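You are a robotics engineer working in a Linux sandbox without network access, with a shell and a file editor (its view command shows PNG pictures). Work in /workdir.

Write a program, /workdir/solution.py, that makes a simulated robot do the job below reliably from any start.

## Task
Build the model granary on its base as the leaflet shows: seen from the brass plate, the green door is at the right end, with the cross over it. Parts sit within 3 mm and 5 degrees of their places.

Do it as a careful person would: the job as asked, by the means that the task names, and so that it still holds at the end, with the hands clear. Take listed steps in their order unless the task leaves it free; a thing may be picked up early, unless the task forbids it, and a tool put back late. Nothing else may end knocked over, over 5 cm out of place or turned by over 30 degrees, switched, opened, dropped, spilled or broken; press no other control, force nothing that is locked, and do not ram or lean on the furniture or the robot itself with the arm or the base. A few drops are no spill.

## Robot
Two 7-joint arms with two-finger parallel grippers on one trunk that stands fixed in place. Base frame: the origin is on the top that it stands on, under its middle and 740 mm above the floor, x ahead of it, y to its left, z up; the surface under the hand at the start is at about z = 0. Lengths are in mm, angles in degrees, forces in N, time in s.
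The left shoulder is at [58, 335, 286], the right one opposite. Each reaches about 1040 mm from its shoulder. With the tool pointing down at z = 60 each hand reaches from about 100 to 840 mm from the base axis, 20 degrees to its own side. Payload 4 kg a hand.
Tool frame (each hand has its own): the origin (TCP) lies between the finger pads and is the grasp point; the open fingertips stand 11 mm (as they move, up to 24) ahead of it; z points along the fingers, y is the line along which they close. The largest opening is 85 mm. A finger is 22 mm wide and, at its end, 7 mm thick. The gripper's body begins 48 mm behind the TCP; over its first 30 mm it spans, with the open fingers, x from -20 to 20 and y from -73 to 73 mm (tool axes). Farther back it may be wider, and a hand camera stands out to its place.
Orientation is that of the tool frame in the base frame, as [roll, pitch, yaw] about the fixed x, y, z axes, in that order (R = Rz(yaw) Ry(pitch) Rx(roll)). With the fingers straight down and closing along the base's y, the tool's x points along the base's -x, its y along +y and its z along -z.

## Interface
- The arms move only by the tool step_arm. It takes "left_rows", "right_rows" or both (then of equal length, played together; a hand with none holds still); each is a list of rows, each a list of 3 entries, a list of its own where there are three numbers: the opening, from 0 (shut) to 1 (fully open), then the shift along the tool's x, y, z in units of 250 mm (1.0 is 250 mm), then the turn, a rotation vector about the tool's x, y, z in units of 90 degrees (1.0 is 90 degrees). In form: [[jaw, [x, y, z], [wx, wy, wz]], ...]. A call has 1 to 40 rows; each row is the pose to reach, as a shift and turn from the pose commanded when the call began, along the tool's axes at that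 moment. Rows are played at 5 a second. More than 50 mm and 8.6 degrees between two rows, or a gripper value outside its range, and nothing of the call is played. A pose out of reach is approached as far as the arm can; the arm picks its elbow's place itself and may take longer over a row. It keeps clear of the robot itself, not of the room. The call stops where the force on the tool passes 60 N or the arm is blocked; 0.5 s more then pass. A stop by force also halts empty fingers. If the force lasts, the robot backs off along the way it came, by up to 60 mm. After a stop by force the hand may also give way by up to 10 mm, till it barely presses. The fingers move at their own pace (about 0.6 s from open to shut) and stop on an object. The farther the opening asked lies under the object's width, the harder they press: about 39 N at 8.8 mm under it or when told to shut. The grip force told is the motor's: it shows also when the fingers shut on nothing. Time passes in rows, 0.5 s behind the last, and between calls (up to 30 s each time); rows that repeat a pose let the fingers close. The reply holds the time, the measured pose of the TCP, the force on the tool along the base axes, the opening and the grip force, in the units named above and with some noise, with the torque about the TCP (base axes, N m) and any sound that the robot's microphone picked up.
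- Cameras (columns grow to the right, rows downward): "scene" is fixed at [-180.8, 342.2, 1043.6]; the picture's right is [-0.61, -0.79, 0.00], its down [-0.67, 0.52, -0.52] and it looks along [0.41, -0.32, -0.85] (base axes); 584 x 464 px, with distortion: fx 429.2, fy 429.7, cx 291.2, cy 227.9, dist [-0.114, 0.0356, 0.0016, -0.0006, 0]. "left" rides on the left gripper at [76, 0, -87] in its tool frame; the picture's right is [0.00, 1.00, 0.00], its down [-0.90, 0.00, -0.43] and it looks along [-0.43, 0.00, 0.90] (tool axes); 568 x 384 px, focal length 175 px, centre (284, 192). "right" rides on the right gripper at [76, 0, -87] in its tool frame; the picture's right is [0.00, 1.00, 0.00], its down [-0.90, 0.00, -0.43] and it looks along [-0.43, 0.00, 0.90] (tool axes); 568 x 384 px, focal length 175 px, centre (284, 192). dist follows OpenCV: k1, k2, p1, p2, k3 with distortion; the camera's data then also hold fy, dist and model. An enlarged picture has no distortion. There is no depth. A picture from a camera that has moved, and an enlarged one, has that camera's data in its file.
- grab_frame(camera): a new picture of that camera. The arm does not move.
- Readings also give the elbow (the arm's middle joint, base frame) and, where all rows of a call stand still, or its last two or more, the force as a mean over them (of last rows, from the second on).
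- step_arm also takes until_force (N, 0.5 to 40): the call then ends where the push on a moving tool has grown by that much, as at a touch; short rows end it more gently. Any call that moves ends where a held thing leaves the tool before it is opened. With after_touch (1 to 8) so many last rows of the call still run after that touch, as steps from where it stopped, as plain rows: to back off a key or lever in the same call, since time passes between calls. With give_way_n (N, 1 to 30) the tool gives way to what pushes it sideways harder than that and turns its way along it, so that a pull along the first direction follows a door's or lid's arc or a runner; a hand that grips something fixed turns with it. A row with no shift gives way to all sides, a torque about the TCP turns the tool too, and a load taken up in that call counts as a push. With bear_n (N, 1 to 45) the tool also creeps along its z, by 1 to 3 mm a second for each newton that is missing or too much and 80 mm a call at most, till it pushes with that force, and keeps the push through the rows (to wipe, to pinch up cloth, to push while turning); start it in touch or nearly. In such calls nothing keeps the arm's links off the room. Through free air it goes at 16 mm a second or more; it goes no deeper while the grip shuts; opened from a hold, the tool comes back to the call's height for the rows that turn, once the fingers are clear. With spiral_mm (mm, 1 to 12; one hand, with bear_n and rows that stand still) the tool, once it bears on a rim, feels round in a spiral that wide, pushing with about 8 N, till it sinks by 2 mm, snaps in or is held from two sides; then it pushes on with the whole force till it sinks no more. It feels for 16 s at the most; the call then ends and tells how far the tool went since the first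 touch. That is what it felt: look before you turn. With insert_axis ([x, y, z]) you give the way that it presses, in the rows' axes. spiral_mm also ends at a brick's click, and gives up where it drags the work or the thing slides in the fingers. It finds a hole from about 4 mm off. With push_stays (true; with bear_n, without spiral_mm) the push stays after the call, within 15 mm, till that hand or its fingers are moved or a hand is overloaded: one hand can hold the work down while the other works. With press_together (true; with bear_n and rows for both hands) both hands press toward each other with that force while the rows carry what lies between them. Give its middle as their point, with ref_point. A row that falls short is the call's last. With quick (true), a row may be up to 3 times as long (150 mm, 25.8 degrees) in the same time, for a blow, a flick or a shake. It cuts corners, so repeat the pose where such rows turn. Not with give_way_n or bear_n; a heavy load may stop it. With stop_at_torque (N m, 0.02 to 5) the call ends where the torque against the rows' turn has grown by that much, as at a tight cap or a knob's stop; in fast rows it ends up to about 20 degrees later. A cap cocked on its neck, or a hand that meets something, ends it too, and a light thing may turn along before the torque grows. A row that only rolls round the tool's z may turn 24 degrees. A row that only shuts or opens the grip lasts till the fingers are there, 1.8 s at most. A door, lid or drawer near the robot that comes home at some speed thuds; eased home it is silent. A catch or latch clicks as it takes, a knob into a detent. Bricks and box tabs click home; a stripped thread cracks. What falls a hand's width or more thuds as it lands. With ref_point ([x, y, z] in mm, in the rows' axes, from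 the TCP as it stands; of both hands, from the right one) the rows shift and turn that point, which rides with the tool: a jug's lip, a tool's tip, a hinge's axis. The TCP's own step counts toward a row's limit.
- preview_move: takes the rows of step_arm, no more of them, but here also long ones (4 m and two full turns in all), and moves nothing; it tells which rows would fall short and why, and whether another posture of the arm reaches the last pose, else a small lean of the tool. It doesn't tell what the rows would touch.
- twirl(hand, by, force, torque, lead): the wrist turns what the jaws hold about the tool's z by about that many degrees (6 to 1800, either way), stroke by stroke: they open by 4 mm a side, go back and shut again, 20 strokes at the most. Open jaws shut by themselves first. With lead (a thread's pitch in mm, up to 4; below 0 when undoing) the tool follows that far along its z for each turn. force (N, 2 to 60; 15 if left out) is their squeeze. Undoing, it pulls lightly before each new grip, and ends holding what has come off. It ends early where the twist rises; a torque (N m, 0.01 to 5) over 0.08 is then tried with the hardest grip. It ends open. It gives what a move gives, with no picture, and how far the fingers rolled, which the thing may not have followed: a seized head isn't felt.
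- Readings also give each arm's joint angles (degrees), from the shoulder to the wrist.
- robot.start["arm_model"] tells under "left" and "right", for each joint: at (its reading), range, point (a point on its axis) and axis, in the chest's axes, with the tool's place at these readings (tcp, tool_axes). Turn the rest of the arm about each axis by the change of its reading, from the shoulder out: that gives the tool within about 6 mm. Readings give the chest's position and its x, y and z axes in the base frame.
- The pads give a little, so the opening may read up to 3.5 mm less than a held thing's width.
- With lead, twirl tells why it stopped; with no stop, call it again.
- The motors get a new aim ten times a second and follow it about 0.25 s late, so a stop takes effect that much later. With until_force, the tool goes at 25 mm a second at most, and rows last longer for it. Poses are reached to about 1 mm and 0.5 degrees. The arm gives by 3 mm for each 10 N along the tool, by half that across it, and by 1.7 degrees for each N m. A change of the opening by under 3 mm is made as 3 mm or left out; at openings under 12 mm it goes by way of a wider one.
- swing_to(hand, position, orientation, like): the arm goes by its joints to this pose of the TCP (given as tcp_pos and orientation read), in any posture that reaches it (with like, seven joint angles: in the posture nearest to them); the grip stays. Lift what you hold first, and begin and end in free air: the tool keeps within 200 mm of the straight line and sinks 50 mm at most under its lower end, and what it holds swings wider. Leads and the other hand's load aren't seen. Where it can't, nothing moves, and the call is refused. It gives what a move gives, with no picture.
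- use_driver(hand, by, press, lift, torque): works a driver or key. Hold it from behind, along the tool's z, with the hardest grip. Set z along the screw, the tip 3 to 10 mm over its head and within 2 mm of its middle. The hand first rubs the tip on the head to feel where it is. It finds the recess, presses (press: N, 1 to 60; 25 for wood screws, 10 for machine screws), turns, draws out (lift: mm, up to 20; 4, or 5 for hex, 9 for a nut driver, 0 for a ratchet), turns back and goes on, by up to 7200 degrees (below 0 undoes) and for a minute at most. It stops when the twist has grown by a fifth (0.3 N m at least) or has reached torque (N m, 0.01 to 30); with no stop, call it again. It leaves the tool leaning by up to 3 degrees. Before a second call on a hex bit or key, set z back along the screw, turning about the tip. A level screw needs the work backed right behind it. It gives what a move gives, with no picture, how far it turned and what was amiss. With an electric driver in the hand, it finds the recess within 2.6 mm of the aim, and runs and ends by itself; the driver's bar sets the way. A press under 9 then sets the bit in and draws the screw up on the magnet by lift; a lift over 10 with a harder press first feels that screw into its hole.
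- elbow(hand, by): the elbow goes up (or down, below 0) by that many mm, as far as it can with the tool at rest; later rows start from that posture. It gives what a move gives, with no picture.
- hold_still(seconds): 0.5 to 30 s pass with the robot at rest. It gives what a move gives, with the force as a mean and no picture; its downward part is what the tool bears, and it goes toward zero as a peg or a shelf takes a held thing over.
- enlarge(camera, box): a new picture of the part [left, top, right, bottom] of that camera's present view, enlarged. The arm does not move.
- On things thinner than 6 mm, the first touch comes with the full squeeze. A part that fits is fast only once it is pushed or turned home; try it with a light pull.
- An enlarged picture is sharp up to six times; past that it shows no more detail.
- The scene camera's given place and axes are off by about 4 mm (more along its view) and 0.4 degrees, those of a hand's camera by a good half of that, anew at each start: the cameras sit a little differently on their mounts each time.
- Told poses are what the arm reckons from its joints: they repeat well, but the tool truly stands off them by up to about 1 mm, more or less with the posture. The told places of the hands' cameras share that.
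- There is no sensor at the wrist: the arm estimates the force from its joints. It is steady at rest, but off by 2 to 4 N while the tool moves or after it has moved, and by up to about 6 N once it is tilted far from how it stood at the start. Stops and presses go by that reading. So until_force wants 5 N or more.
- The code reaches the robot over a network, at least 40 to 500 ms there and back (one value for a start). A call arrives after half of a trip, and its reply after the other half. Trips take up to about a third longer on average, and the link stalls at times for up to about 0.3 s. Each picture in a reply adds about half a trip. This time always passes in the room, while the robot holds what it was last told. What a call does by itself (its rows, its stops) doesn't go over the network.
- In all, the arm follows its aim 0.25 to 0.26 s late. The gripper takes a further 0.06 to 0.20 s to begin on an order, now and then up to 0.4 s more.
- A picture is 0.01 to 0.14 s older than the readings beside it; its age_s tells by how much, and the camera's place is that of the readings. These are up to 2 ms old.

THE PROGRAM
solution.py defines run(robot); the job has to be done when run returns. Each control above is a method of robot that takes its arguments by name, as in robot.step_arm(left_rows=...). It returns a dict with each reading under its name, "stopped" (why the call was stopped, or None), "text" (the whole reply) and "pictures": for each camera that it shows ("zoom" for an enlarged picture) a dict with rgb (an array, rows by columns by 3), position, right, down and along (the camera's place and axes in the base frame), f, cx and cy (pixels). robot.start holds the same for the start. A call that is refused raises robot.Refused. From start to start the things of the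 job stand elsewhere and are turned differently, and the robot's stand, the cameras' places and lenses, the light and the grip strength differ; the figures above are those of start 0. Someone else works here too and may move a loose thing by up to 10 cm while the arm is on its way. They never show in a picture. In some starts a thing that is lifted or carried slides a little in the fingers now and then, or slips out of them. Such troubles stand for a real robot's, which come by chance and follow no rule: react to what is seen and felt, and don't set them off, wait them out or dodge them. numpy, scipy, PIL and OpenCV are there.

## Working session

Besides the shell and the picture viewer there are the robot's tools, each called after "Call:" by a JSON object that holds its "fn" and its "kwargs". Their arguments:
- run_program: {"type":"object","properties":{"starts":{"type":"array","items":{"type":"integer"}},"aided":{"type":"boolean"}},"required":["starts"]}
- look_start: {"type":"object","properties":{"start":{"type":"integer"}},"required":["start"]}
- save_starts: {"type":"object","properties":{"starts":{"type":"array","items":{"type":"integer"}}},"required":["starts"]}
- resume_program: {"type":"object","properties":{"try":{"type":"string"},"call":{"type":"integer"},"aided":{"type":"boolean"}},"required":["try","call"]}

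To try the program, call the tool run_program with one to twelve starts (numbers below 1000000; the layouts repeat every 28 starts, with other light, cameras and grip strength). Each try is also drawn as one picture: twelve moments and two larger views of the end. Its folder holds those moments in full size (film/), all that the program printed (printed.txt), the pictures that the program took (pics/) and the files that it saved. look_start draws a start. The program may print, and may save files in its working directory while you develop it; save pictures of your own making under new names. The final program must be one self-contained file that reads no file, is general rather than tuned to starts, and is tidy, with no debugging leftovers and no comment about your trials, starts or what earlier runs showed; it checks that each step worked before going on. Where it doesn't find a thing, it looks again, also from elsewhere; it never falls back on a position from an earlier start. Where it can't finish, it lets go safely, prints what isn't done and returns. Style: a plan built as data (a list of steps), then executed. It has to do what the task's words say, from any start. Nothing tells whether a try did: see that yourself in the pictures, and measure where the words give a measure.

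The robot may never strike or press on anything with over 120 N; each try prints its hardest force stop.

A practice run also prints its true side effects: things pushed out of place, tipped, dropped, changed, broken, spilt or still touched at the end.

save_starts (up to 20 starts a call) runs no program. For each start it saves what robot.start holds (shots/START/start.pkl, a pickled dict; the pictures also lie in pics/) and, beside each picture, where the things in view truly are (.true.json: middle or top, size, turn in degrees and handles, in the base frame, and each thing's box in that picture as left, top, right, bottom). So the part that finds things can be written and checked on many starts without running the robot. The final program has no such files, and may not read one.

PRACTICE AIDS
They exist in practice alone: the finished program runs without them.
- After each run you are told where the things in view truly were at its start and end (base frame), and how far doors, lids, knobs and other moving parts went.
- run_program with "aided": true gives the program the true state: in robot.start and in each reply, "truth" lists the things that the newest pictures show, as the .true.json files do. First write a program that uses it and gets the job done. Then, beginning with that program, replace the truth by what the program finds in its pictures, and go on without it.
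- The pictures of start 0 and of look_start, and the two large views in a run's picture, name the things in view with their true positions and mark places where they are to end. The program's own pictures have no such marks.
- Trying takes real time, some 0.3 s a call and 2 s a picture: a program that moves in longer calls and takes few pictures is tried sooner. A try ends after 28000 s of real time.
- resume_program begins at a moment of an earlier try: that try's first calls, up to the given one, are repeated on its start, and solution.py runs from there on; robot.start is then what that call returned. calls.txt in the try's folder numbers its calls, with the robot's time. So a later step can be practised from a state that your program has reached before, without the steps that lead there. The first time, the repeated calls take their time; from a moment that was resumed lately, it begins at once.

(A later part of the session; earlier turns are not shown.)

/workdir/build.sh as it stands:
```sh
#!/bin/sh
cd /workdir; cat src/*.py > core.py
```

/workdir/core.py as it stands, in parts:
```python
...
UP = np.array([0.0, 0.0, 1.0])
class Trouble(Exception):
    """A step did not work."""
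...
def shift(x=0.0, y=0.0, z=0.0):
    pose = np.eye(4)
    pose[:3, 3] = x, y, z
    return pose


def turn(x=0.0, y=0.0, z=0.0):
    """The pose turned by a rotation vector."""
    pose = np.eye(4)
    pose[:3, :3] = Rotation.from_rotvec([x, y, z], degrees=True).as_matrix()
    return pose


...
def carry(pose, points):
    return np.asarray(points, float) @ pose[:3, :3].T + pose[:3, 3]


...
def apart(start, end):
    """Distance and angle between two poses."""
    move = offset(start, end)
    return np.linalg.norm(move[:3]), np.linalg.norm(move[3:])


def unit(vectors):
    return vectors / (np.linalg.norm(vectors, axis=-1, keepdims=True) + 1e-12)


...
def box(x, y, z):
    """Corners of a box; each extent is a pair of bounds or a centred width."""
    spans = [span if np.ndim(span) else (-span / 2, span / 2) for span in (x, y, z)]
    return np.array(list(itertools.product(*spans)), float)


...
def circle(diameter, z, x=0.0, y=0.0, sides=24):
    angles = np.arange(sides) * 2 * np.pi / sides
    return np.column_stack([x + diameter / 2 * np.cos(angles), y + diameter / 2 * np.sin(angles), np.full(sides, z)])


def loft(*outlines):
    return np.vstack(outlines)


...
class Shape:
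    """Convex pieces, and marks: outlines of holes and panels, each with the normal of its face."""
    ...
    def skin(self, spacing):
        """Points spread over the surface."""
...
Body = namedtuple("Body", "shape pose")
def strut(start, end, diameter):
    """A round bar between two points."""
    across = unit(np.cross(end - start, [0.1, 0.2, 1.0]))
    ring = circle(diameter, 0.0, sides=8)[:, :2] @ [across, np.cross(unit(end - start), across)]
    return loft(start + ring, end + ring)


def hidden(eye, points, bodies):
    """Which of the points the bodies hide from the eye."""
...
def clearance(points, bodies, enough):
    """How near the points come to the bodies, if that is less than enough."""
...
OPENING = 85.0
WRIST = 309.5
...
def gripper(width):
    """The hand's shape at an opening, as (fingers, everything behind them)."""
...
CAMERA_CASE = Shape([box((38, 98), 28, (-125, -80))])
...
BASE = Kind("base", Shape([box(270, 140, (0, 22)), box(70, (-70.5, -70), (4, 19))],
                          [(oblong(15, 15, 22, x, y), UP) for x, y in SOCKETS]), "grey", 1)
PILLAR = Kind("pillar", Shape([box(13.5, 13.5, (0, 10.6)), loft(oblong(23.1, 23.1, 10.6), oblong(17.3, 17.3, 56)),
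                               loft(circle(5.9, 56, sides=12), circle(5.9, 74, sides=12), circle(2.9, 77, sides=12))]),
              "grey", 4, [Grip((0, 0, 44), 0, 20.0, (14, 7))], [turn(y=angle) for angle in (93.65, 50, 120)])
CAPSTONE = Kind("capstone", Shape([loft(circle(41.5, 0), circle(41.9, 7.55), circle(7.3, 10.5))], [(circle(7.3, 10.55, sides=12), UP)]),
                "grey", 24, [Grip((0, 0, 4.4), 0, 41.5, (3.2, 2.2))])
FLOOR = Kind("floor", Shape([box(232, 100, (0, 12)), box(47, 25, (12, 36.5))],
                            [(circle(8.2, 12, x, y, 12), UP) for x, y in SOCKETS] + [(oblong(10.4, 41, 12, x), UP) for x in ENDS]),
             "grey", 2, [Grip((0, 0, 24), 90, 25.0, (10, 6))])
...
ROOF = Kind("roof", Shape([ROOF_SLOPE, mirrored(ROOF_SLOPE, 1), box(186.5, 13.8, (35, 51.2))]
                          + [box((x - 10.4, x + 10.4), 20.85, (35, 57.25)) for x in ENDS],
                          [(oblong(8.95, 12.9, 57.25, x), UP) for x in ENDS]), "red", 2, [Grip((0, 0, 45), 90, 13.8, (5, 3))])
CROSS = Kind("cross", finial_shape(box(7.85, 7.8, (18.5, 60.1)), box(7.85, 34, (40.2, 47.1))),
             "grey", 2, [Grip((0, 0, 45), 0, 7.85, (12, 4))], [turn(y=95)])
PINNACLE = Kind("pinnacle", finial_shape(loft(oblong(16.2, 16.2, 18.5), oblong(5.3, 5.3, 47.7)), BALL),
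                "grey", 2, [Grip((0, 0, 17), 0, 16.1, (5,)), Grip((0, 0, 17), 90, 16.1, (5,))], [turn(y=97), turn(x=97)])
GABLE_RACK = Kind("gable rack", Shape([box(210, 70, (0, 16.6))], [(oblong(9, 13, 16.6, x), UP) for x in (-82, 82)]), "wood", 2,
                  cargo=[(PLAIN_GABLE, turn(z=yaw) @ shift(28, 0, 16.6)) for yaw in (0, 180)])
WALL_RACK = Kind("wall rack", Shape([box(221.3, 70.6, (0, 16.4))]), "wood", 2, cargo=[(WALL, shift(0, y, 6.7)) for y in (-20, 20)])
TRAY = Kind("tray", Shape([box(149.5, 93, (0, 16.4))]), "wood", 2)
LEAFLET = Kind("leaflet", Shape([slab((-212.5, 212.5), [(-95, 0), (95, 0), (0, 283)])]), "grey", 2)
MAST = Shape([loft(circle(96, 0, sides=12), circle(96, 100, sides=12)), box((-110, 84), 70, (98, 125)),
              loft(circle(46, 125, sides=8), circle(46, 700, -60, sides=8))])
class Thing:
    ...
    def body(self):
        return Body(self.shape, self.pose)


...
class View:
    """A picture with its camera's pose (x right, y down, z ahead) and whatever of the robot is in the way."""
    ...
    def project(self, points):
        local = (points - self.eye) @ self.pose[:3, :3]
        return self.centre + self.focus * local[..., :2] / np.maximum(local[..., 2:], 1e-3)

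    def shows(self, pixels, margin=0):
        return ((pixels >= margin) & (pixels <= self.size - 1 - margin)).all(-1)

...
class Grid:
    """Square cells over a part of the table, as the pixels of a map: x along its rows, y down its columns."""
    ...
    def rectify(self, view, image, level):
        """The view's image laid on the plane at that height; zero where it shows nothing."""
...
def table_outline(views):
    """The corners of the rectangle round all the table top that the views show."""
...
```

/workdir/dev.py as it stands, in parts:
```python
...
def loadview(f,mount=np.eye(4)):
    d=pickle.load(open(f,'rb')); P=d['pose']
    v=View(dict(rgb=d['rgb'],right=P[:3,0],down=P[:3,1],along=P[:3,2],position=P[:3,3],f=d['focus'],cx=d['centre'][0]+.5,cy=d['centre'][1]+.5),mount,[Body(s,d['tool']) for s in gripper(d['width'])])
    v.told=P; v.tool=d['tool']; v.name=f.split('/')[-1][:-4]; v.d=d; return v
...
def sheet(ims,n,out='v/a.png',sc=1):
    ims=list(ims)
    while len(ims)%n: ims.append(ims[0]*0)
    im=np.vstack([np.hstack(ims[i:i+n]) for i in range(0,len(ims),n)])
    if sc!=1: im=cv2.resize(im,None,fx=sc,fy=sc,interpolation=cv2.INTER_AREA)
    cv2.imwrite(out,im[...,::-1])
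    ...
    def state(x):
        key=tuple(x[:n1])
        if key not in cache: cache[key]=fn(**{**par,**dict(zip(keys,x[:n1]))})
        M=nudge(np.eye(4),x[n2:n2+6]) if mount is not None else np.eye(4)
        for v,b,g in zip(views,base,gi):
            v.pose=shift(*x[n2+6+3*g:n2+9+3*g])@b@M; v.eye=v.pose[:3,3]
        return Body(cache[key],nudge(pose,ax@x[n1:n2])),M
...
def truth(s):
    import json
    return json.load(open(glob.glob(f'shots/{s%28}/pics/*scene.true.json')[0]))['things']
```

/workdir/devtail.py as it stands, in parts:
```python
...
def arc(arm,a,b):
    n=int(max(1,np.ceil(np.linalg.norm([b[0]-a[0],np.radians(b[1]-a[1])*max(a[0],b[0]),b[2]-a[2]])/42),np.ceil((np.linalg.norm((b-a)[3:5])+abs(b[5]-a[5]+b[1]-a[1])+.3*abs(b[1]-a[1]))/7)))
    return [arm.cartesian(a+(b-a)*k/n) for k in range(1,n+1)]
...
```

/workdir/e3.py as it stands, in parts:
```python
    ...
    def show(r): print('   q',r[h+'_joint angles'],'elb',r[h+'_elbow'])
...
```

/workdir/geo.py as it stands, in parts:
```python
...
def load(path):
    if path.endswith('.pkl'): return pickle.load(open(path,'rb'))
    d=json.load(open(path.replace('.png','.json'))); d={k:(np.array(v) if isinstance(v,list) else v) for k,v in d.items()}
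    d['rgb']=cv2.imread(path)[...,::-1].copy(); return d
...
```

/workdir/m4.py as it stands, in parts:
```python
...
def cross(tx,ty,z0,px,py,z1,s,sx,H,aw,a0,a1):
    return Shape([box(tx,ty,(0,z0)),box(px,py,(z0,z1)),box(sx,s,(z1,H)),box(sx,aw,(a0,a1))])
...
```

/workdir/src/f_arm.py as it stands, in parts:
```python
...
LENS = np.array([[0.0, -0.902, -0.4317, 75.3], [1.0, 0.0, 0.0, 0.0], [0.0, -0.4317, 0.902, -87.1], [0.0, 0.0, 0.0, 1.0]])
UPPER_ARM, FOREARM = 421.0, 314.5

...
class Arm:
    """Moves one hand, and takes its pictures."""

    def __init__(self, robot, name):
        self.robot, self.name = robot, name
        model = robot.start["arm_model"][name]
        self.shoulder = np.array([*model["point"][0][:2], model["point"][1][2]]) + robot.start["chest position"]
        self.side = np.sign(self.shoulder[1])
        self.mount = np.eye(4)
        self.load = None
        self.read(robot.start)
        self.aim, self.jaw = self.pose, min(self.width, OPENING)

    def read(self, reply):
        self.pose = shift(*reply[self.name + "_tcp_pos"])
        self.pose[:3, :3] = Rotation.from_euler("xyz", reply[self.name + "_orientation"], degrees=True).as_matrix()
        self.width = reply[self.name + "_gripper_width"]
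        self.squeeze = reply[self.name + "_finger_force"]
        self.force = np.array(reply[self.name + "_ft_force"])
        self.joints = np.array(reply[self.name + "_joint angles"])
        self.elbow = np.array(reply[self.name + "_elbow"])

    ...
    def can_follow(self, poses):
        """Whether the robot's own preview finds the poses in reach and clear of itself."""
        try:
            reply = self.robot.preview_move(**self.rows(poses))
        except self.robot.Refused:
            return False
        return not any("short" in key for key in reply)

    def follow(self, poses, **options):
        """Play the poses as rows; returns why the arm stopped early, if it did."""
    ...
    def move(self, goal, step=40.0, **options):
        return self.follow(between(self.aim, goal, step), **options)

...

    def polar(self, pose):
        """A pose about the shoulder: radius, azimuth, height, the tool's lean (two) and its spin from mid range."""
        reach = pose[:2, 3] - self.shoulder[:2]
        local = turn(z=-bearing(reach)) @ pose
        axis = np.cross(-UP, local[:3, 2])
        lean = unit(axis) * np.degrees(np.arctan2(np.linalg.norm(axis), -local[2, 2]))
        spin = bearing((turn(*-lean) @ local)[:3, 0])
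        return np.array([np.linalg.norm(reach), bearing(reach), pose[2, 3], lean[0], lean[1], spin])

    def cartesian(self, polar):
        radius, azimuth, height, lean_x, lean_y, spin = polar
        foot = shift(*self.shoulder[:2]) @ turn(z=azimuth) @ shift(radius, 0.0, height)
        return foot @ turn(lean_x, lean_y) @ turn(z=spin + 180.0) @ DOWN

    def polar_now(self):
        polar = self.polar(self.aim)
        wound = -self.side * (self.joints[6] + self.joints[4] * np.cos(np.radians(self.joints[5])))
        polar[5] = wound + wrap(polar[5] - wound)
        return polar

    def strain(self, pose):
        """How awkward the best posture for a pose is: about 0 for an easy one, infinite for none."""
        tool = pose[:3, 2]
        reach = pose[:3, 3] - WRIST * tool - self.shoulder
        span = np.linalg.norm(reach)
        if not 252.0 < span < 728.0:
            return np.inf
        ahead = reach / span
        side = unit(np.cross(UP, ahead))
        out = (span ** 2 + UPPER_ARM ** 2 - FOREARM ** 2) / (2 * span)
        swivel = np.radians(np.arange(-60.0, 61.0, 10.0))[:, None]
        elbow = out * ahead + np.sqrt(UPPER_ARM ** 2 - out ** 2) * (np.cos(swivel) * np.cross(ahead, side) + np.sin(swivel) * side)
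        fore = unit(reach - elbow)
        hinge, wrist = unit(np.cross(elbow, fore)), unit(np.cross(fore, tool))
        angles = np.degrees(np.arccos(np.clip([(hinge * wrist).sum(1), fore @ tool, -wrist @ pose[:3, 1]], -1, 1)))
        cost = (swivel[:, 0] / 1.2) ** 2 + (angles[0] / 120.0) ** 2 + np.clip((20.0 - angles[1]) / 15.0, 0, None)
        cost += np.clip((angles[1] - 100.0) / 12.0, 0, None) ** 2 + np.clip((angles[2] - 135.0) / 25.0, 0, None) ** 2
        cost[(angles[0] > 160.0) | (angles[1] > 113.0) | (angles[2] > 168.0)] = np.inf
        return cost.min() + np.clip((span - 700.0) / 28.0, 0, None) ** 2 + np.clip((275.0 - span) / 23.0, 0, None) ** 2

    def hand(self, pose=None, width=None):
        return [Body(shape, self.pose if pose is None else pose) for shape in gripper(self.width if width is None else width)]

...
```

```bash
cd /workdir && python - <<'EOF'
s=open('src/f_arm.py').read()
i=s.index('    def strain(self, pose):'); j=s.index('    def hand(self')
s=s[:i]+'''    def arc(self, start, end):
        """Poses from one polar pose to another, the last included."""
        change = end - start
        length = np.linalg.norm([change[0], np.radians(change[1]) * max(start[0], end[0]), change[2]])
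        angle = np.linalg.norm(change[3:5]) + abs(change[5] + change[1]) + 0.3 * abs(change[1])
        count = int(np.ceil(max(length / 42.0, angle / 7.5)))
        return [self.cartesian(start + change * k / count) for k in range(1, count + 1)]

    def raised(self, polar, height):
        """The polar pose at another height, drawn in as far as the arm's reach asks."""
        polar = np.array([polar[0], polar[1], height, *polar[3:]])
        while polar[0] > 400.0 and np.linalg.norm(carry(self.cartesian(polar), -WRIST * UP) - self.shoulder) > FULL_REACH - 3.0:
            polar[0] -= 5.0
        return polar

    def postures(self, poses):
        """For tool poses: how awkward the best posture is (0 is easy, infinite is none), and where its elbow lies."""
        poses = np.asarray(poses)[:, None]
        tool = poses[..., :3, 2]
        reach = poses[..., :3, 3] - WRIST * tool - self.shoulder
        span = np.linalg.norm(reach, axis=-1, keepdims=True)
        ahead = reach / span
        side = unit(np.cross(UP, ahead))
        out = np.minimum((span ** 2 + UPPER_ARM ** 2 - FOREARM ** 2) / (2 * span), UPPER_ARM - 0.1)
        swivel = np.radians(np.arange(-60.0, 61.0, 10.0))[:, None]
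        elbow = out * ahead + np.sqrt(UPPER_ARM ** 2 - out ** 2) * (np.cos(swivel) * np.cross(ahead, side) + np.sin(swivel) * side)
        fore = unit(reach - elbow)
        hinge, wrist = unit(np.cross(elbow, fore)), unit(np.cross(fore, tool))
        cosines = [(hinge * wrist).sum(-1), (fore * tool).sum(-1), -(wrist * poses[..., :3, 1]).sum(-1)]
        roll, bend, spin = np.degrees(np.arccos(np.clip(cosines, -1, 1)))
        span = span[..., 0]
        cost = (swivel[:, 0] / 1.2) ** 2 + (roll / 120.0) ** 2
        for excess in ((20.0 - bend) / 15.0, (bend - 100.0) / 12.0, (spin - 135.0) / 25.0, (span - 700.0) / 28.0, (275.0 - span) / 23.0):
            cost += np.maximum(excess, 0.0) ** 2
        cost[(roll > 160.0) | (bend > 113.0) | (spin > 168.0) | (span < 252.0) | (span > FULL_REACH)] = np.inf
        return cost.min(1), self.shoulder + elbow[np.arange(len(cost)), cost.argmin(1)]

    def links(self, pose, elbow):
        """The arm from the table to the wrist."""
        foot, wrist = self.shoulder * [1, 1, 0], carry(pose, -WRIST * UP)
        pieces = [loft(circle(98, 0, *foot[:2], 12), circle(98, 335, *foot[:2], 12)),
                  strut(self.shoulder, elbow, 120), strut(elbow, wrist, 110)]
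        return Body(Shape(pieces), np.eye(4))

'''+s[j:]
s=s.replace("UPPER_ARM, FOREARM = 421.0, 314.5","UPPER_ARM, FOREARM, FULL_REACH = 421.0, 314.5, 728.0")
i=s.index('    def hand(self')
s=s[:i]+'''    def hand(self, pose, width):
        """The gripper at a pose, with what it holds."""
        bodies = [Body(shape, pose) for shape in gripper(width)]
        return bodies + ([Body(self.load.shape, pose @ self.held)] if self.load else [])

    def view_from(self, pose):
        """A blank view with the tool at a pose, to tell what it would show."""
        axes = dict(zip(("right", "down", "along", "position"), (pose @ LENS)[:3].T))
        blank = dict(axes, rgb=np.zeros((384, 568, 3), np.uint8), f=175.3, cx=284.0, cy=192.0)
        return View(blank, self.mount, self.hand(pose, self.width))

    def enlarge(self, box_):
        picture = self.robot.enlarge(camera=self.name, box=[float(side) for side in box_])["pictures"]["zoom"]
        view = View(picture, self.mount, self.hand(self.pose, self.width)[:2])
        view.tint = self.tint
        return view

    def photograph(self, points):
        """A picture enlarged as far as it can be with the points in it."""
        whole = self.view_from(self.pose)
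        pixels = np.clip(whole.project(points), 0, whole.size)
        half = whole.size / 2 * np.clip((np.ptp(pixels, axis=0) / whole.size).max(), 1 / 6, 1.0)
        middle = np.clip((pixels.min(0) + pixels.max(0)) / 2, half, whole.size - half)
        return self.enlarge([*(middle - half), *(middle + half)])


'''
s=s.replace('''        self.mount = np.eye(4)
        self.load = None
''','''        self.mount = np.eye(4)
        self.tint = self.load = self.held = None
''')
open('src/f_arm.py','w').write(s)
EOF
cat > src/h_cell.py <<'EOF'
# ---------------------------------------------------------------- the table with both arms over it

LARGE = (BASE, ROOF, FLOOR, GABLE_RACK, WALL_RACK, TRAY, LEAFLET)
SMALL = (PILLAR,) * 6 + (CAPSTONE,) * 6 + (CROSS, PINNACLE)
SURVEY_HEIGHT = 335.0


class Cell:
    """Knows where things are, and moves the arms between them."""

    def __init__(self, robot):
        self.arms = [Arm(robot, name) for name in ("left", "right")]
        self.things = []
        self.corners = table_outline([View(picture) for picture in robot.start["pictures"].values()])
        self.top = Body(Shape([np.array([[x, y, z] for x, y in self.corners for z in (-1.0, 0.0)])]), np.eye(4))
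        middles = (self.corners + np.roll(self.corners, 1, 0)) / 2
        self.outward = unit(middles - self.corners.mean(0))
        self.rims = (middles * self.outward).sum(1)
        half_widths = np.linalg.norm(middles - self.corners.mean(0), axis=1)
        self.long_sides = half_widths < half_widths.mean()
        self.set_bounds(self.long_sides)

    def set_bounds(self, walls):
        """Keep the arms inside those of the table's edges where a wall may stand, and near its ends."""
        self.bounds = self.rims + np.where(walls, -25.0, np.where(self.long_sides, 400.0, 90.0))
        self.rests = {}
        for arm in self.arms:
            poses = [arm.cartesian([290.0, arm.side * azimuth, 350.0, 0.0, 0.0, 0.0]) for azimuth in range(70, -31, -10)]
            self.rests[arm] = next((pose for pose in poses if self.within_bounds(carry(pose, gripper(OPENING)[1].corners), 15.0)), poses[-1])

    def within_bounds(self, points, margin=0.0):
        return (points[..., :2] @ self.outward.T + margin < self.bounds).all()

    def on_table(self, points, margin=0.0):
        return (points[..., :2] @ self.outward.T + margin < self.rims).all(-1)

    def other(self, arm):
        return self.arms[1 - self.arms.index(arm)]

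    def bodies(self, *without):
        return [Body(MAST, np.eye(4))] + [thing.body for thing in self.things if thing not in without]

    def obstacles(self, arm, *without):
        """What an arm must keep off, the other arm being at rest: a cloud of points, and the tall bodies."""
        other = self.other(arm)
        rest = self.rests[other]
        idle = [other.links(rest, other.postures([rest])[1][0]), Body(gripper(OPENING)[1], rest), Body(CAMERA_CASE, rest)]
        bodies = self.bodies(arm.load, *without) + idle + [Body(arm.column, np.eye(4))]
        cloud = np.vstack([carry(pose, shape.skin(5.0 if shape.radius < 160 else 14.0)) for shape, pose in bodies])
        return cloud[cloud[:, 2] > 1.0], [body for body in bodies[:-1] if body.shape.radius > 160]

    def room(self, arm, pose, hand, obstacles, enough):
        """How near the hand comes to the obstacles, up to enough; below zero if the arm cannot be there."""
        (strain,), (elbow,) = arm.postures([pose])
        forearm = np.linspace(elbow, carry(pose, -WRIST * UP), 5)
        hand = hand + [Body(CAMERA_CASE, pose)]
        corners = np.vstack([carry(body.pose, body.shape.corners) for body in hand])
        if not (np.isfinite(strain) and self.within_bounds(corners) and self.within_bounds(forearm, 40.0)):
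            return -1.0
        if clearance(forearm, obstacles[1], 70.0) < 70.0 or carry(pose, gripper(OPENING)[1].corners)[:, 2].min() < 3.0:
            return -1.0
        low, high = corners.min(0) - enough, corners.max(0) + enough
        cloud = obstacles[0][obstacles[0][:, 2] > low[2]]
        return clearance(cloud[((cloud > low) & (cloud < high)).all(1)], hand, enough)

    def routes(self, arm, goal):
        """Free ways to a pose, the shortest first: up, round the shoulder, and down."""
        start, end = arm.polar_now(), arm.polar(goal)
        obstacles = self.obstacles(arm)

        def room(pose, enough):
            hand = arm.hand(pose, arm.width)
            lowest = min(carry(body.pose, body.shape.corners)[:, 2].min() for body in hand)
            return min(lowest, self.room(arm, pose, hand, obstacles, enough))

        near_ends = min(room(arm.aim, 12.0), room(goal, 12.0)) - 3.0
        detours = itertools.product((0.0, 35.0, 70.0, 120.0, 180.0, 260.0), (1000.0, 520.0, 400.0, 290.0))
        for lift, radius in sorted(detours, key=lambda way: way[0] + 1.2 * max(0.0, max(start[0], end[0]) - way[1])):
            if radius == 1000.0 or radius < max(start[0], end[0]):
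                high = [arm.raised(polar, max(start[2], end[2]) + lift) for polar in (start, end)]
                drawn = [np.array([min(polar[0], radius), *polar[1:]]) for polar in high]
                legs = [arm.arc(a, b) for a, b in itertools.pairwise([start, high[0], *drawn, high[1], end])]
                if (all(room(pose, 22.0) >= 22.0 for leg in legs[1:4] for pose in leg)
                        and all(room(pose, 12.0) >= near_ends for pose in legs[0] + legs[4])):
                    yield [pose for leg in legs for pose in leg + leg[-1:]][:-1]

    def travel(self, arm, goal):
        if apart(self.other(arm).aim, self.rests[self.other(arm)])[0] > 5.0 and goal is not self.rests[arm]:
            self.park(self.other(arm))
        for path in itertools.islice(self.routes(arm, goal), 5):
            if not path or arm.can_follow(path[::-max(2, len(path) // 20)][::-1]):
                stopped = arm.follow(path)
                if stopped:
                    raise Trouble(f"the {arm.name} arm stopped on its way: {stopped}")
                return
        raise Trouble(f"the {arm.name} arm finds no way to {goal[:3, 3].round()}")

    def park(self, arm):
        self.travel(arm, self.rests[arm])

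    def stations(self, arm):
        """Poses, clear above everything, from which one hand sees its part of the table."""
        poses = []
        for ring, (radius, lean, step) in enumerate(((750.0, -22.0, 25), (520.0, 2.0, 28), (290.0, 6.0, 40))):
            for azimuth in range(-90, 121, step)[::-1 if ring != 1 else 1]:
                pose = arm.cartesian([radius, arm.side * azimuth, SURVEY_HEIGHT, 0.0, lean, 0.0])
                middle = carry(pose, [15.0, 0.0, 340.0])
                if (pose[1, 3] * arm.side > -60.0 and pose[0, 3] > -30.0 and self.on_table(middle, -20.0 if ring else 60.0)
                        and self.room(arm, pose, arm.hand(pose, OPENING), self.obstacles(arm), 30.0) >= 30.0):
                    poses.append(pose)
        return poses

    def look_round(self, arm, poses):
        """Two wide pictures from each pose that the arm can get to."""
        views = []
        for pose in poses:
            try:
                self.travel(arm, pose)
            except Trouble:
                continue
            views += [self.screened(arm.enlarge(half)) for half in ([0, 20, 284, 212], [284, 20, 568, 212])]
        return views

    def screened(self, view):
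        """The view, knowing where both arms may be in its way."""
        for arm in self.arms:
            view.screens.append(arm.links(arm.pose, arm.elbow))
            if np.linalg.norm(view.eye - arm.pose[:3, 3]) > 150.0:
                view.screens += arm.hand(arm.pose, arm.width) + [Body(CAMERA_CASE, arm.pose)]
        return view

    def first_survey(self):
        """Look over the whole table with both hands; returns each arm's views."""
        for arm in self.arms:
            arm.move(shift(z=max(0.0, SURVEY_HEIGHT - arm.aim[2, 3])) @ arm.aim)
        views = {arm: self.look_round(arm, self.stations(arm)) for arm in self.arms}
        return views


EOF
python - <<'EOF'
s=open('/workdir/src/f_arm.py').read()
s=s.replace('''        foot, wrist = self.shoulder * [1, 1, 0], carry(pose, -WRIST * UP)
        pieces = [loft(circle(98, 0, *foot[:2], 12), circle(98, 335, *foot[:2], 12)),
                  strut(self.shoulder, elbow, 120), strut(elbow, wrist, 110)]
''','''        pieces = [self.column.corners, strut(self.shoulder, elbow, 120), strut(elbow, carry(pose, -WRIST * UP), 110)]
''')
s=s.replace('''        self.mount = np.eye(4)
''','''        self.column = Shape([loft(*(circle(98, z, *self.shoulder[:2], 12) for z in (0, 335)))])
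        self.mount = np.eye(4)
''')
open('/workdir/src/f_arm.py','w').write(s)
EOF
./build.sh; cat > fake.py <<'EOF'
from dev import *
class Fake:
    "kinematic stand-in for the robot"
    class Refused(Exception): pass
    def __init__(s,start):
        s.start=pickle.load(open(f'/workdir/shots/{start%28}/start.pkl','rb')); s.state=dict(s.start); s.t=0; s.cell=None
    def preview_move(s,**k): return {}
    def step_arm(s,**k):
        for arm in s.cell.arms:
            rows=k.get(arm.name+'_rows')
            if rows:
                for a,b in zip([[0,[0]*3,[0]*3]]+rows,rows):
                    assert np.linalg.norm(np.subtract(a[1],b[1]))*250<50 and np.degrees((Rotation.from_rotvec(np.multiply(a[2],np.pi/2)).inv()*Rotation.from_rotvec(np.multiply(b[2],np.pi/2))).magnitude())<8.6,(a,b)
                j,p,w=rows[-1]; P=arm.aim@shift(*np.multiply(p,250))@turn(*np.multiply(w,90)); s.t+=.2*len(rows)+.7
                n=arm.name; s.state[n+'_tcp_pos']=P[:3,3]; s.state[n+'_orientation']=Rotation.from_matrix(P[:3,:3]).as_euler('xyz',degrees=True)
                s.state[n+'_gripper_width']=j*85; s.state[n+'_elbow']=arm.postures([P])[1][0]
                s.state[n+'_joint angles']=[0,0,0,0,0,0,-arm.side*arm.polar(P)[5]]
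        return dict(s.state,stopped=None)
    def enlarge(s,camera,box):
        arm=[a for a in s.cell.arms if a.name==camera][0]; k=568/(box[2]-box[0])
        return {'pictures':{'zoom':dict(zip(("right","down","along","position"),(arm.pose@LENS)[:3].T),rgb=np.zeros((384,568,3),np.uint8),f=175.3*k,cx=(284-box[0])*k,cy=(192-box[1])*k)}}
def fakecell(s):
    r=Fake(s); c=Cell(r); r.cell=c; return r,c
EOF
cat > t8.py <<'EOF'
from fake import *
import time
ims=[]
for s in range(28):
    t=time.time(); r,c=fakecell(s); W=c.first_survey(); V=sum(W.values(),[])
    g=Grid((-300,-1100),(1400,1100),7.5); n=sum(g.rectify(v,np.ones((384,568),np.float32),0) for v in V)
    im=np.repeat((n*30).clip(0,255).astype(np.uint8)[...,None],3,2); im[n<2.5]//=2; im[n<2.5,0]+=60
    cv2.polylines(im,[np.round((c.corners-g.low)/7.5).astype(np.int32)],True,(255,0,255),1)
    for x in truth(s): cv2.circle(im,tuple(np.round((x['centre'][:2]-g.low)/7.5).astype(int)),2,(0,200,0),-1)
    for v in V: cv2.circle(im,tuple(np.round((v.eye[:2]-g.low)/7.5).astype(int)),2,(0,0,255),-1)
    im=im[::-1].copy(); cv2.putText(im,str(s),(3,14),0,.5,(255,255,0),1); ims.append(im)
    print(s,[len(w)//2 for w in W.values()],[len(c.stations(a)) for a in c.arms],round(r.t),round(time.time()-t,1),end=' | ')
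sheet(ims,7)
EOF
python t8.py
```

```text
0 [4, 9] [4, 9] 53 3.5 | 1 [4, 8] [4, 8] 53 3.5 | 2 [9, 5] [9, 5] 56 3.5 | 3 [8, 4] [8, 4] 53 3.3 | 4 [6, 8] [6, 8] 56 3.5 | 5 [4, 9] [4, 9] 54 3.5 | 6 [8, 5] [8, 5] 56 3.4 | 7 [9, 4] [9, 4] 53 3.2 | 8 [8, 6] [8, 6] 57 3.4 | 9 [4, 9] [4, 9] 52 3.1 | 10 [0, 8] [6, 8] 32 3.7 | 11 [3, 9] [3, 9] 50 3.0 | 12 [9, 5] [9, 5] 57 3.4 | 13 [5, 7] [5, 7] 53 3.3 | 14 [4, 8] [4, 8] 50 3.1 | 15 [7, 7] [7, 7] 62 3.3 | 16 [5, 9] [5, 9] 56 3.4 | 17 [0, 5] [6, 5] 26 3.6 | 18 [4, 9] [4, 9] 46 3.0 | 19 [6, 8] [6, 8] 56 3.3 | 20 [4, 9] [4, 9] 52 3.1 | 21 [8, 6] [8, 6] 59 3.4 | 22 [3, 7] [3, 7] 39 2.7 | 23 [4, 9] [4, 9] 52 3.3 | 24 [5, 5] [5, 5] 41 2.6 | 25 [8, 4] [8, 4] 53 3.2 | 26 [5, 9] [5, 9] 56 3.2 | Traceback (most recent call last):
  File "/workdir/t8.py", line 7, in <module>
    im=np.repeat((n*30).clip(0,255).astype(np.uint8)[...,None],3,2); im[n<2.5]//=2; im[n<2.5,0]+=60
                 ^^^^^^^^^^^
AttributeError: 'int' object has no attribute 'clip'
```

View /workdir/v/a.png

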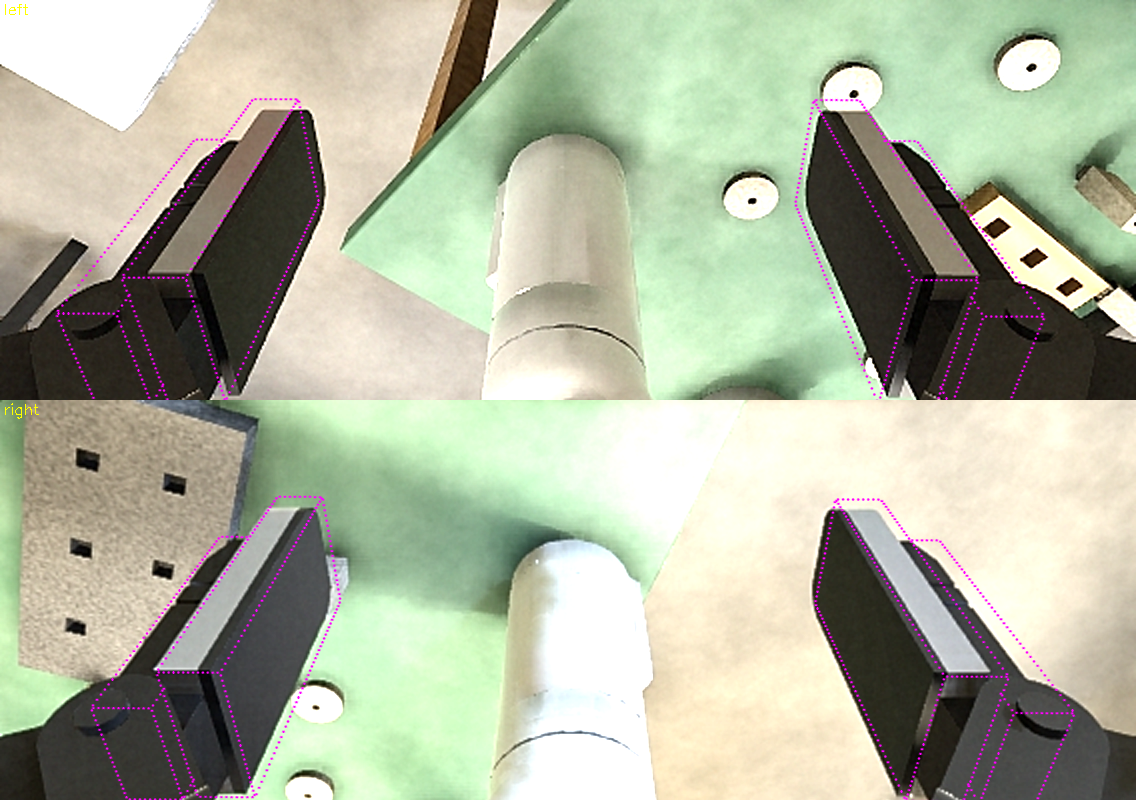

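```bash
cd /workdir && cat > t9.py <<'EOF'
from fake import *
for s in (10,17,27):
    r,c=fakecell(s)
    for arm in c.arms:
        arm.move(shift(z=max(0.0, SURVEY_HEIGHT - arm.aim[2, 3])) @ arm.aim)
    for a in c.arms:
        ob=c.obstacles(a)
        print(s,a.name,a.polar_now(),a.polar(c.rests[a]),[c.room(a,p,a.hand(p,85),ob,30) for p in (a.aim,c.rests[a])],[len(list(itertools.islice(c.routes(a,p),1))) for p in [c.rests[a]]+c.stations(a)])
EOF
python t9.py
```

```text
10 left [ 413.67  -25.36  335.     -0.     -0.   -154.64] [290.  30. 350.   0.  -0.  -0.] [30, 30] [1, 1, 1, 1, 1, 1, 1]
10 right [384.43  21.16 335.     0.06  -0.13 158.74] [290. -60. 350.   0.  -0.  -0.] [30, -1.0] [0, 1, 1, 1, 1, 1, 1, 1, 1]
17 left [ 412.3   -25.25  335.     -0.09   -0.04 -154.85] [290.  30. 350.   0.  -0.  -0.] [30, 30] [1, 1, 1, 1, 1, 1, 1]
17 right [433.55  11.27 335.    -0.02  -0.1  168.73] [290. -60. 350.   0.  -0.  -0.] [30, -1.0] [0, 1, 1, 1, 1, 1]
27 left [ 389.7    -3.44  335.      0.      0.   -176.56] [290. -10. 350.   0.  -0.  -0.] [-1.0, 30] [0, 0, 0, 0, 0, 0]
27 right [398.13  39.34 344.7   -0.08   0.06 140.56] [290.  10. 350.   0.  -0.  -0.] [30, 30] [1, 1, 1, 1, 1, 1]
```

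```bash
cd /workdir && python - <<'EOF'
s=open('/workdir/src/h_cell.py').read()
s=s.replace("self.set_bounds(self.long_sides)","self.set_bounds(self.long_sides & (self.rims > 200.0))")
s=s.replace('''            arm.move(shift(z=max(0.0, SURVEY_HEIGHT - arm.aim[2, 3])) @ arm.aim)
''','''            start = arm.polar_now()
            high = arm.raised(start, max(start[2], SURVEY_HEIGHT))
            arm.follow(arm.arc(start, high) + arm.arc(high, high * [1, 1, 1, 0, 0, 0]))
            arm.raise_elbow()
''')
s=s.replace('''    def obstacles(self, arm, *without):
        """What an arm must keep off, the other arm being at rest: a cloud of points, and the tall bodies."""
        other = self.other(arm)
        rest = self.rests[other]
''','''    def obstacles(self, arm, *without, now=False):
        """What an arm must keep off, the other one being at rest or where it is now: points, and the tall bodies."""
        other = self.other(arm)
        rest = other.aim if now else self.rests[other]
''')
s=s.replace("        obstacles = self.obstacles(arm)\n","        obstacles = self.obstacles(arm, now=True)\n")
s=s.replace('''                    raise Trouble(f"the {arm.name} arm stopped on its way: {stopped}")
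                return
''','''                    raise Trouble(f"the {arm.name} arm stopped on its way: {stopped}")
                return
''')
open('/workdir/src/h_cell.py','w').write(s)
s=open('/workdir/src/f_arm.py').read()
s=s.replace('''    def polar(self, pose):''','''    def raise_elbow(self):
        """Bring the elbow back over the line from shoulder to wrist."""
        try:
            self.read(self.robot.elbow(hand=self.name, by=150.0))
        except self.robot.Refused:
            return
        self.aim = self.pose

    def polar(self, pose):''')
open('/workdir/src/f_arm.py','w').write(s)
s=open('/workdir/fake.py').read()
s=s.replace("    def preview_move","    def elbow(s,**k): return dict(s.state,stopped=None)\n    def preview_move")
open('/workdir/fake.py','w').write(s)
EOF
./build.sh; python t8.py
```

```text
0 [4, 9] [4, 9] 53 3.2 | 1 [4, 8] [4, 8] 53 3.2 | 2 [9, 5] [9, 5] 57 3.3 | 3 [9, 4] [9, 4] 57 3.2 | 4 [6, 8] [6, 8] 57 3.2 | 5 [4, 9] [4, 9] 54 3.3 | 6 [8, 5] [8, 5] 58 3.2 | 7 [9, 4] [9, 4] 54 3.0 | 8 [8, 6] [8, 6] 58 3.2 | 9 [4, 9] [4, 9] 52 2.9 | 10 [6, 9] [6, 9] 58 3.3 | 11 [3, 9] [3, 9] 50 2.8 | 12 [9, 5] [9, 5] 58 3.1 | 13 [5, 9] [5, 9] 58 3.2 | 14 [4, 9] [4, 9] 52 2.9 | 15 [7, 7] [7, 7] 64 3.1 | 16 [5, 9] [5, 9] 56 3.2 | 17 [6, 9] [6, 9] 57 3.2 | 18 [4, 9] [4, 9] 51 2.8 | 19 [6, 8] [6, 8] 58 3.1 | 20 [4, 9] [4, 9] 53 2.9 | 21 [8, 6] [8, 6] 59 3.1 | 22 [3, 7] [3, 7] 40 2.6 | 23 [4, 9] [4, 9] 54 3.2 | 24 [5, 5] [5, 5] 43 2.6 | 25 [9, 4] [9, 4] 55 3.4 | 26 [5, 9] [5, 9] 56 3.3 | 27 [5, 5] [5, 5] 42 2.5 | 
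```

View /workdir/v/a.png

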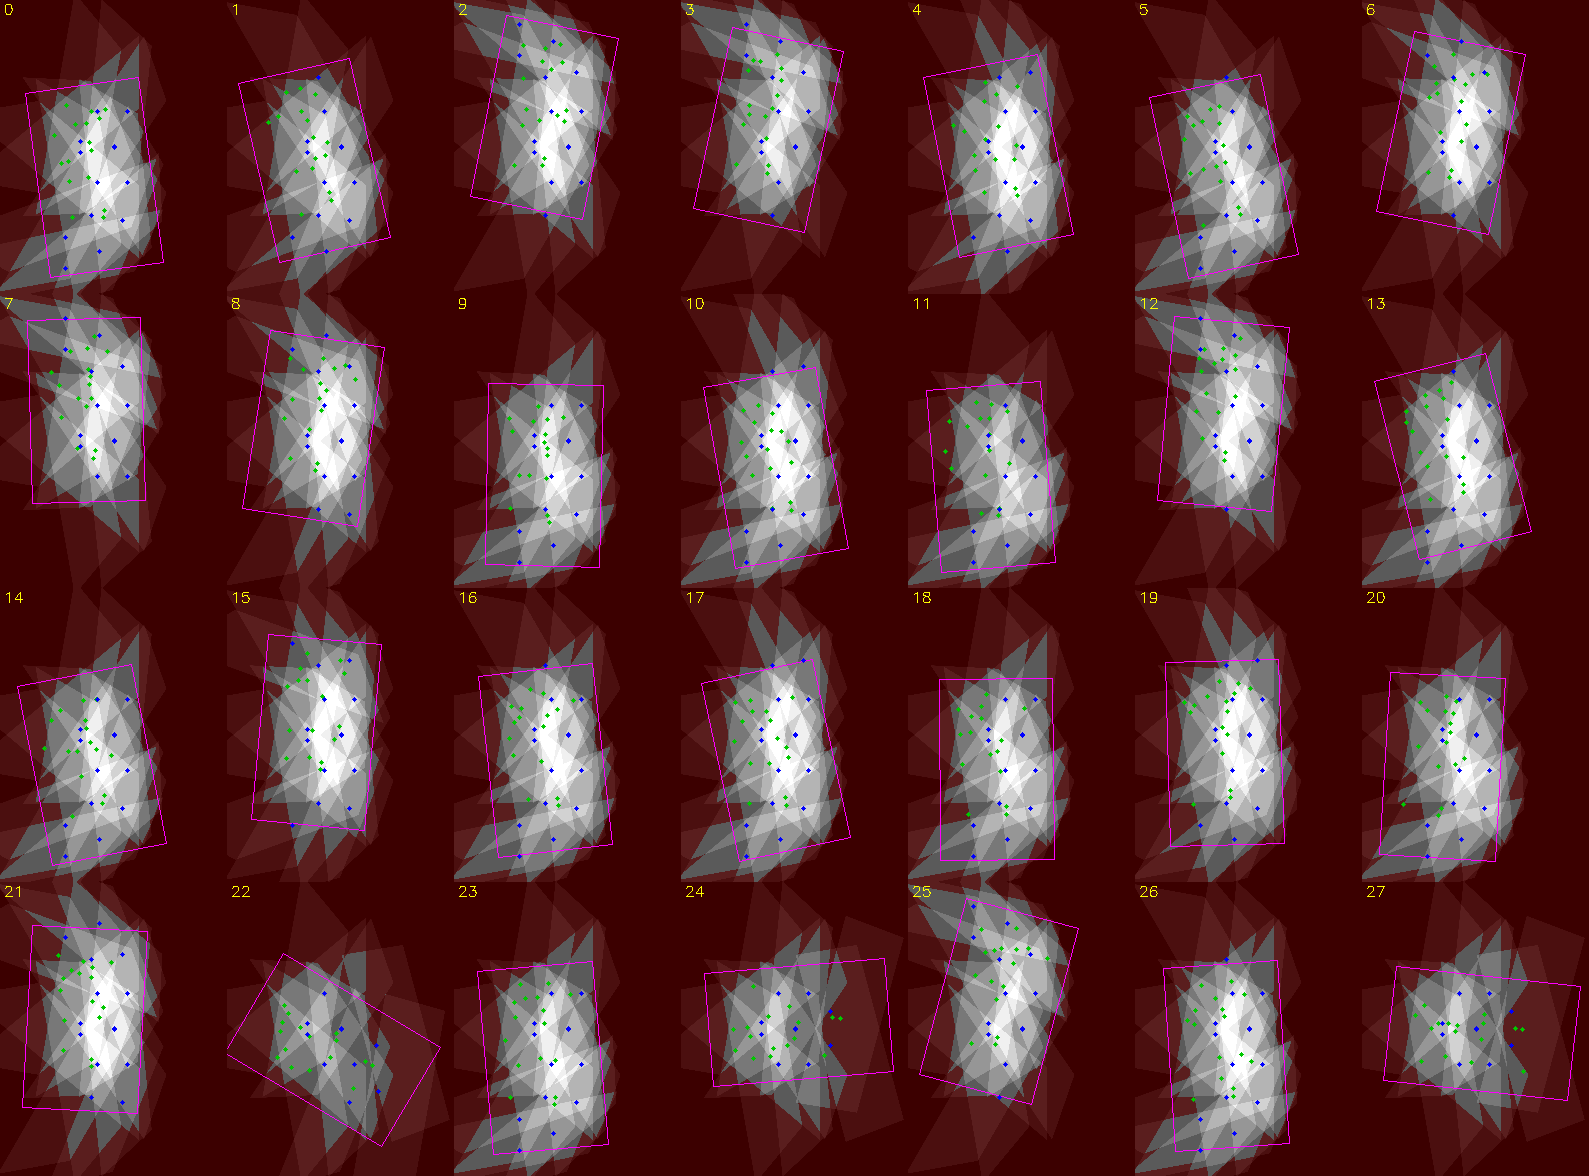

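```bash
cd /workdir && python - <<'EOF'
s=open('/workdir/src/h_cell.py').read()
i=s.index('    def stations(self'); j=s.index('    def screened(')
s=s[:i]+'''    def stations(self, points, count):
        """Arms and poses, clear above everything, from which the points are all seen from several sides."""
        choices = []
        for arm in self.arms:
            obstacles = self.obstacles(arm)
            rings = ((270.0, 12.0), (300.0, -5.0), (430.0, 0.0), (580.0, 0.0), (760.0, -25.0))
            for (radius, lean), azimuth, spin in itertools.product(rings, range(-75, 106, 20), (0.0, -80.0, 80.0)):
                pose = arm.cartesian([radius, arm.side * azimuth, SURVEY_HEIGHT, 0.0, lean, spin])
                if pose[1, 3] * arm.side > -60.0 and pose[0, 3] > 0.0:
                    view = arm.view_from(pose)
                    pixels, steepness = view.project(points), -unit(points - view.eye)[:, 2]
                    seen = view.shows(pixels, 25) & (pixels[:, 1] < 205)
                    if seen.any() and self.room(arm, pose, view.screens, obstacles, 30.0) >= 30.0:
                        seen &= ~hidden(view.eye, points, obstacles[1] + [Body(arm.column, np.eye(4))])
                        choices.append((arm, pose, seen * np.clip((steepness - 0.5) / 0.25, 0, 1), view.eye))
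        sights, eyes = (np.array([choice[k] for choice in choices]) for k in (2, 3))
        chosen, covered, fresh = [], np.zeros(len(points)), np.ones(len(choices))
        for _ in range(min(count, len(choices))):
            best = np.argmax(fresh * (sights @ 0.5 ** covered))
            chosen.append(choices[best][:2])
            covered += sights[best]
            fresh *= np.clip(np.linalg.norm(eyes - eyes[best], axis=1) / 160.0, 0, 1)
        return chosen

    def look_round(self, points, count):
        """Wide pictures of the points from several stations, as lists by arm."""
        views = {arm: [] for arm in self.arms}
        stations = self.stations(points, count)
        while stations:
            def effort(k):
                arm, pose = stations[k]
                change = (arm.polar(pose) - arm.polar_now()) * [1.0, 8.0, 1.0, 5.0, 5.0, 5.0]
                return np.linalg.norm(change) + 5000.0 * self.at_rest(arm)

            arm, pose = stations.pop(min(range(len(stations)), key=effort))
            try:
                self.travel(arm, pose)
            except Trouble:
                continue
            for half, shown in zip(([0, 20, 284, 212], [284, 20, 568, 212]), (np.less, np.greater)):
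                if shown(arm.view_from(pose).project(points)[:, 0], 284).any():
                    views[arm].append(self.screened(arm.enlarge(half)))
        return views

    def spots(self, spacing):
        """Points all over that part of the table which the arms reach."""
        points = Grid(self.corners.min(0), self.corners.max(0), spacing).points.reshape(-1, 2)
        points = np.column_stack([points, np.zeros(len(points))])
        nearest = np.min([np.linalg.norm(points[:, :2] - arm.shoulder[:2], axis=1) for arm in self.arms], axis=0)
        return points[self.on_table(points, 20.0) & (nearest < 1040.0) & (nearest > 60.0) & (points[:, 0] > -40.0)]

'''+s[j:]
s=s.replace('''        views = {arm: self.look_round(arm, self.stations(arm)) for arm in self.arms}
        return views
''','''        return self.look_round(self.spots(40.0), 15)
''')
s=s.replace('''        if apart(self.other(arm).aim, self.rests[self.other(arm)])[0] > 5.0 and goal is not self.rests[arm]:''','''        if not self.at_rest(self.other(arm)) and goal is not self.rests[arm]:''')
s=s.replace('''    def park(self, arm):''','''    def at_rest(self, arm):
        return max(apart(arm.aim, self.rests[arm])) < 5.0

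    def park(self, arm):''')
open('/workdir/src/h_cell.py','w').write(s)
EOF
./build.sh; sed -i 's/,\[len(c.stations(a)) for a in c.arms\]//' t8.py; python t8.py
```

```text
0 [5, 10] 61 1.9 | 1 [5, 10] 69 1.8 | 2 [9, 6] 61 1.8 | 3 [9, 6] 73 1.8 | 4 [7, 8] 63 1.9 | 5 [5, 10] 76 1.9 | 6 [9, 6] 77 1.8 | 7 [11, 4] 69 1.8 | 8 [9, 6] 73 1.8 | 9 [5, 10] 67 1.8 | 10 [6, 9] 66 1.9 | 11 [5, 10] 65 1.7 | 12 [11, 4] 73 1.8 | 13 [6, 9] 71 1.8 | 14 [5, 10] 62 1.8 | 15 [8, 7] 59 1.7 | 16 [6, 9] 62 1.8 | 17 [6, 9] 69 1.8 | 18 [4, 11] 68 1.8 | 19 [6, 9] 65 1.9 | 20 [4, 11] 68 1.9 | 21 [8, 7] 65 1.8 | 22 [4, 11] 57 1.7 | 23 [4, 11] 68 1.8 | 24 [8, 7] 60 1.8 | 25 [11, 4] 64 1.8 | 26 [6, 9] 69 1.8 | 27 [7, 8] 58 1.7 | 
```

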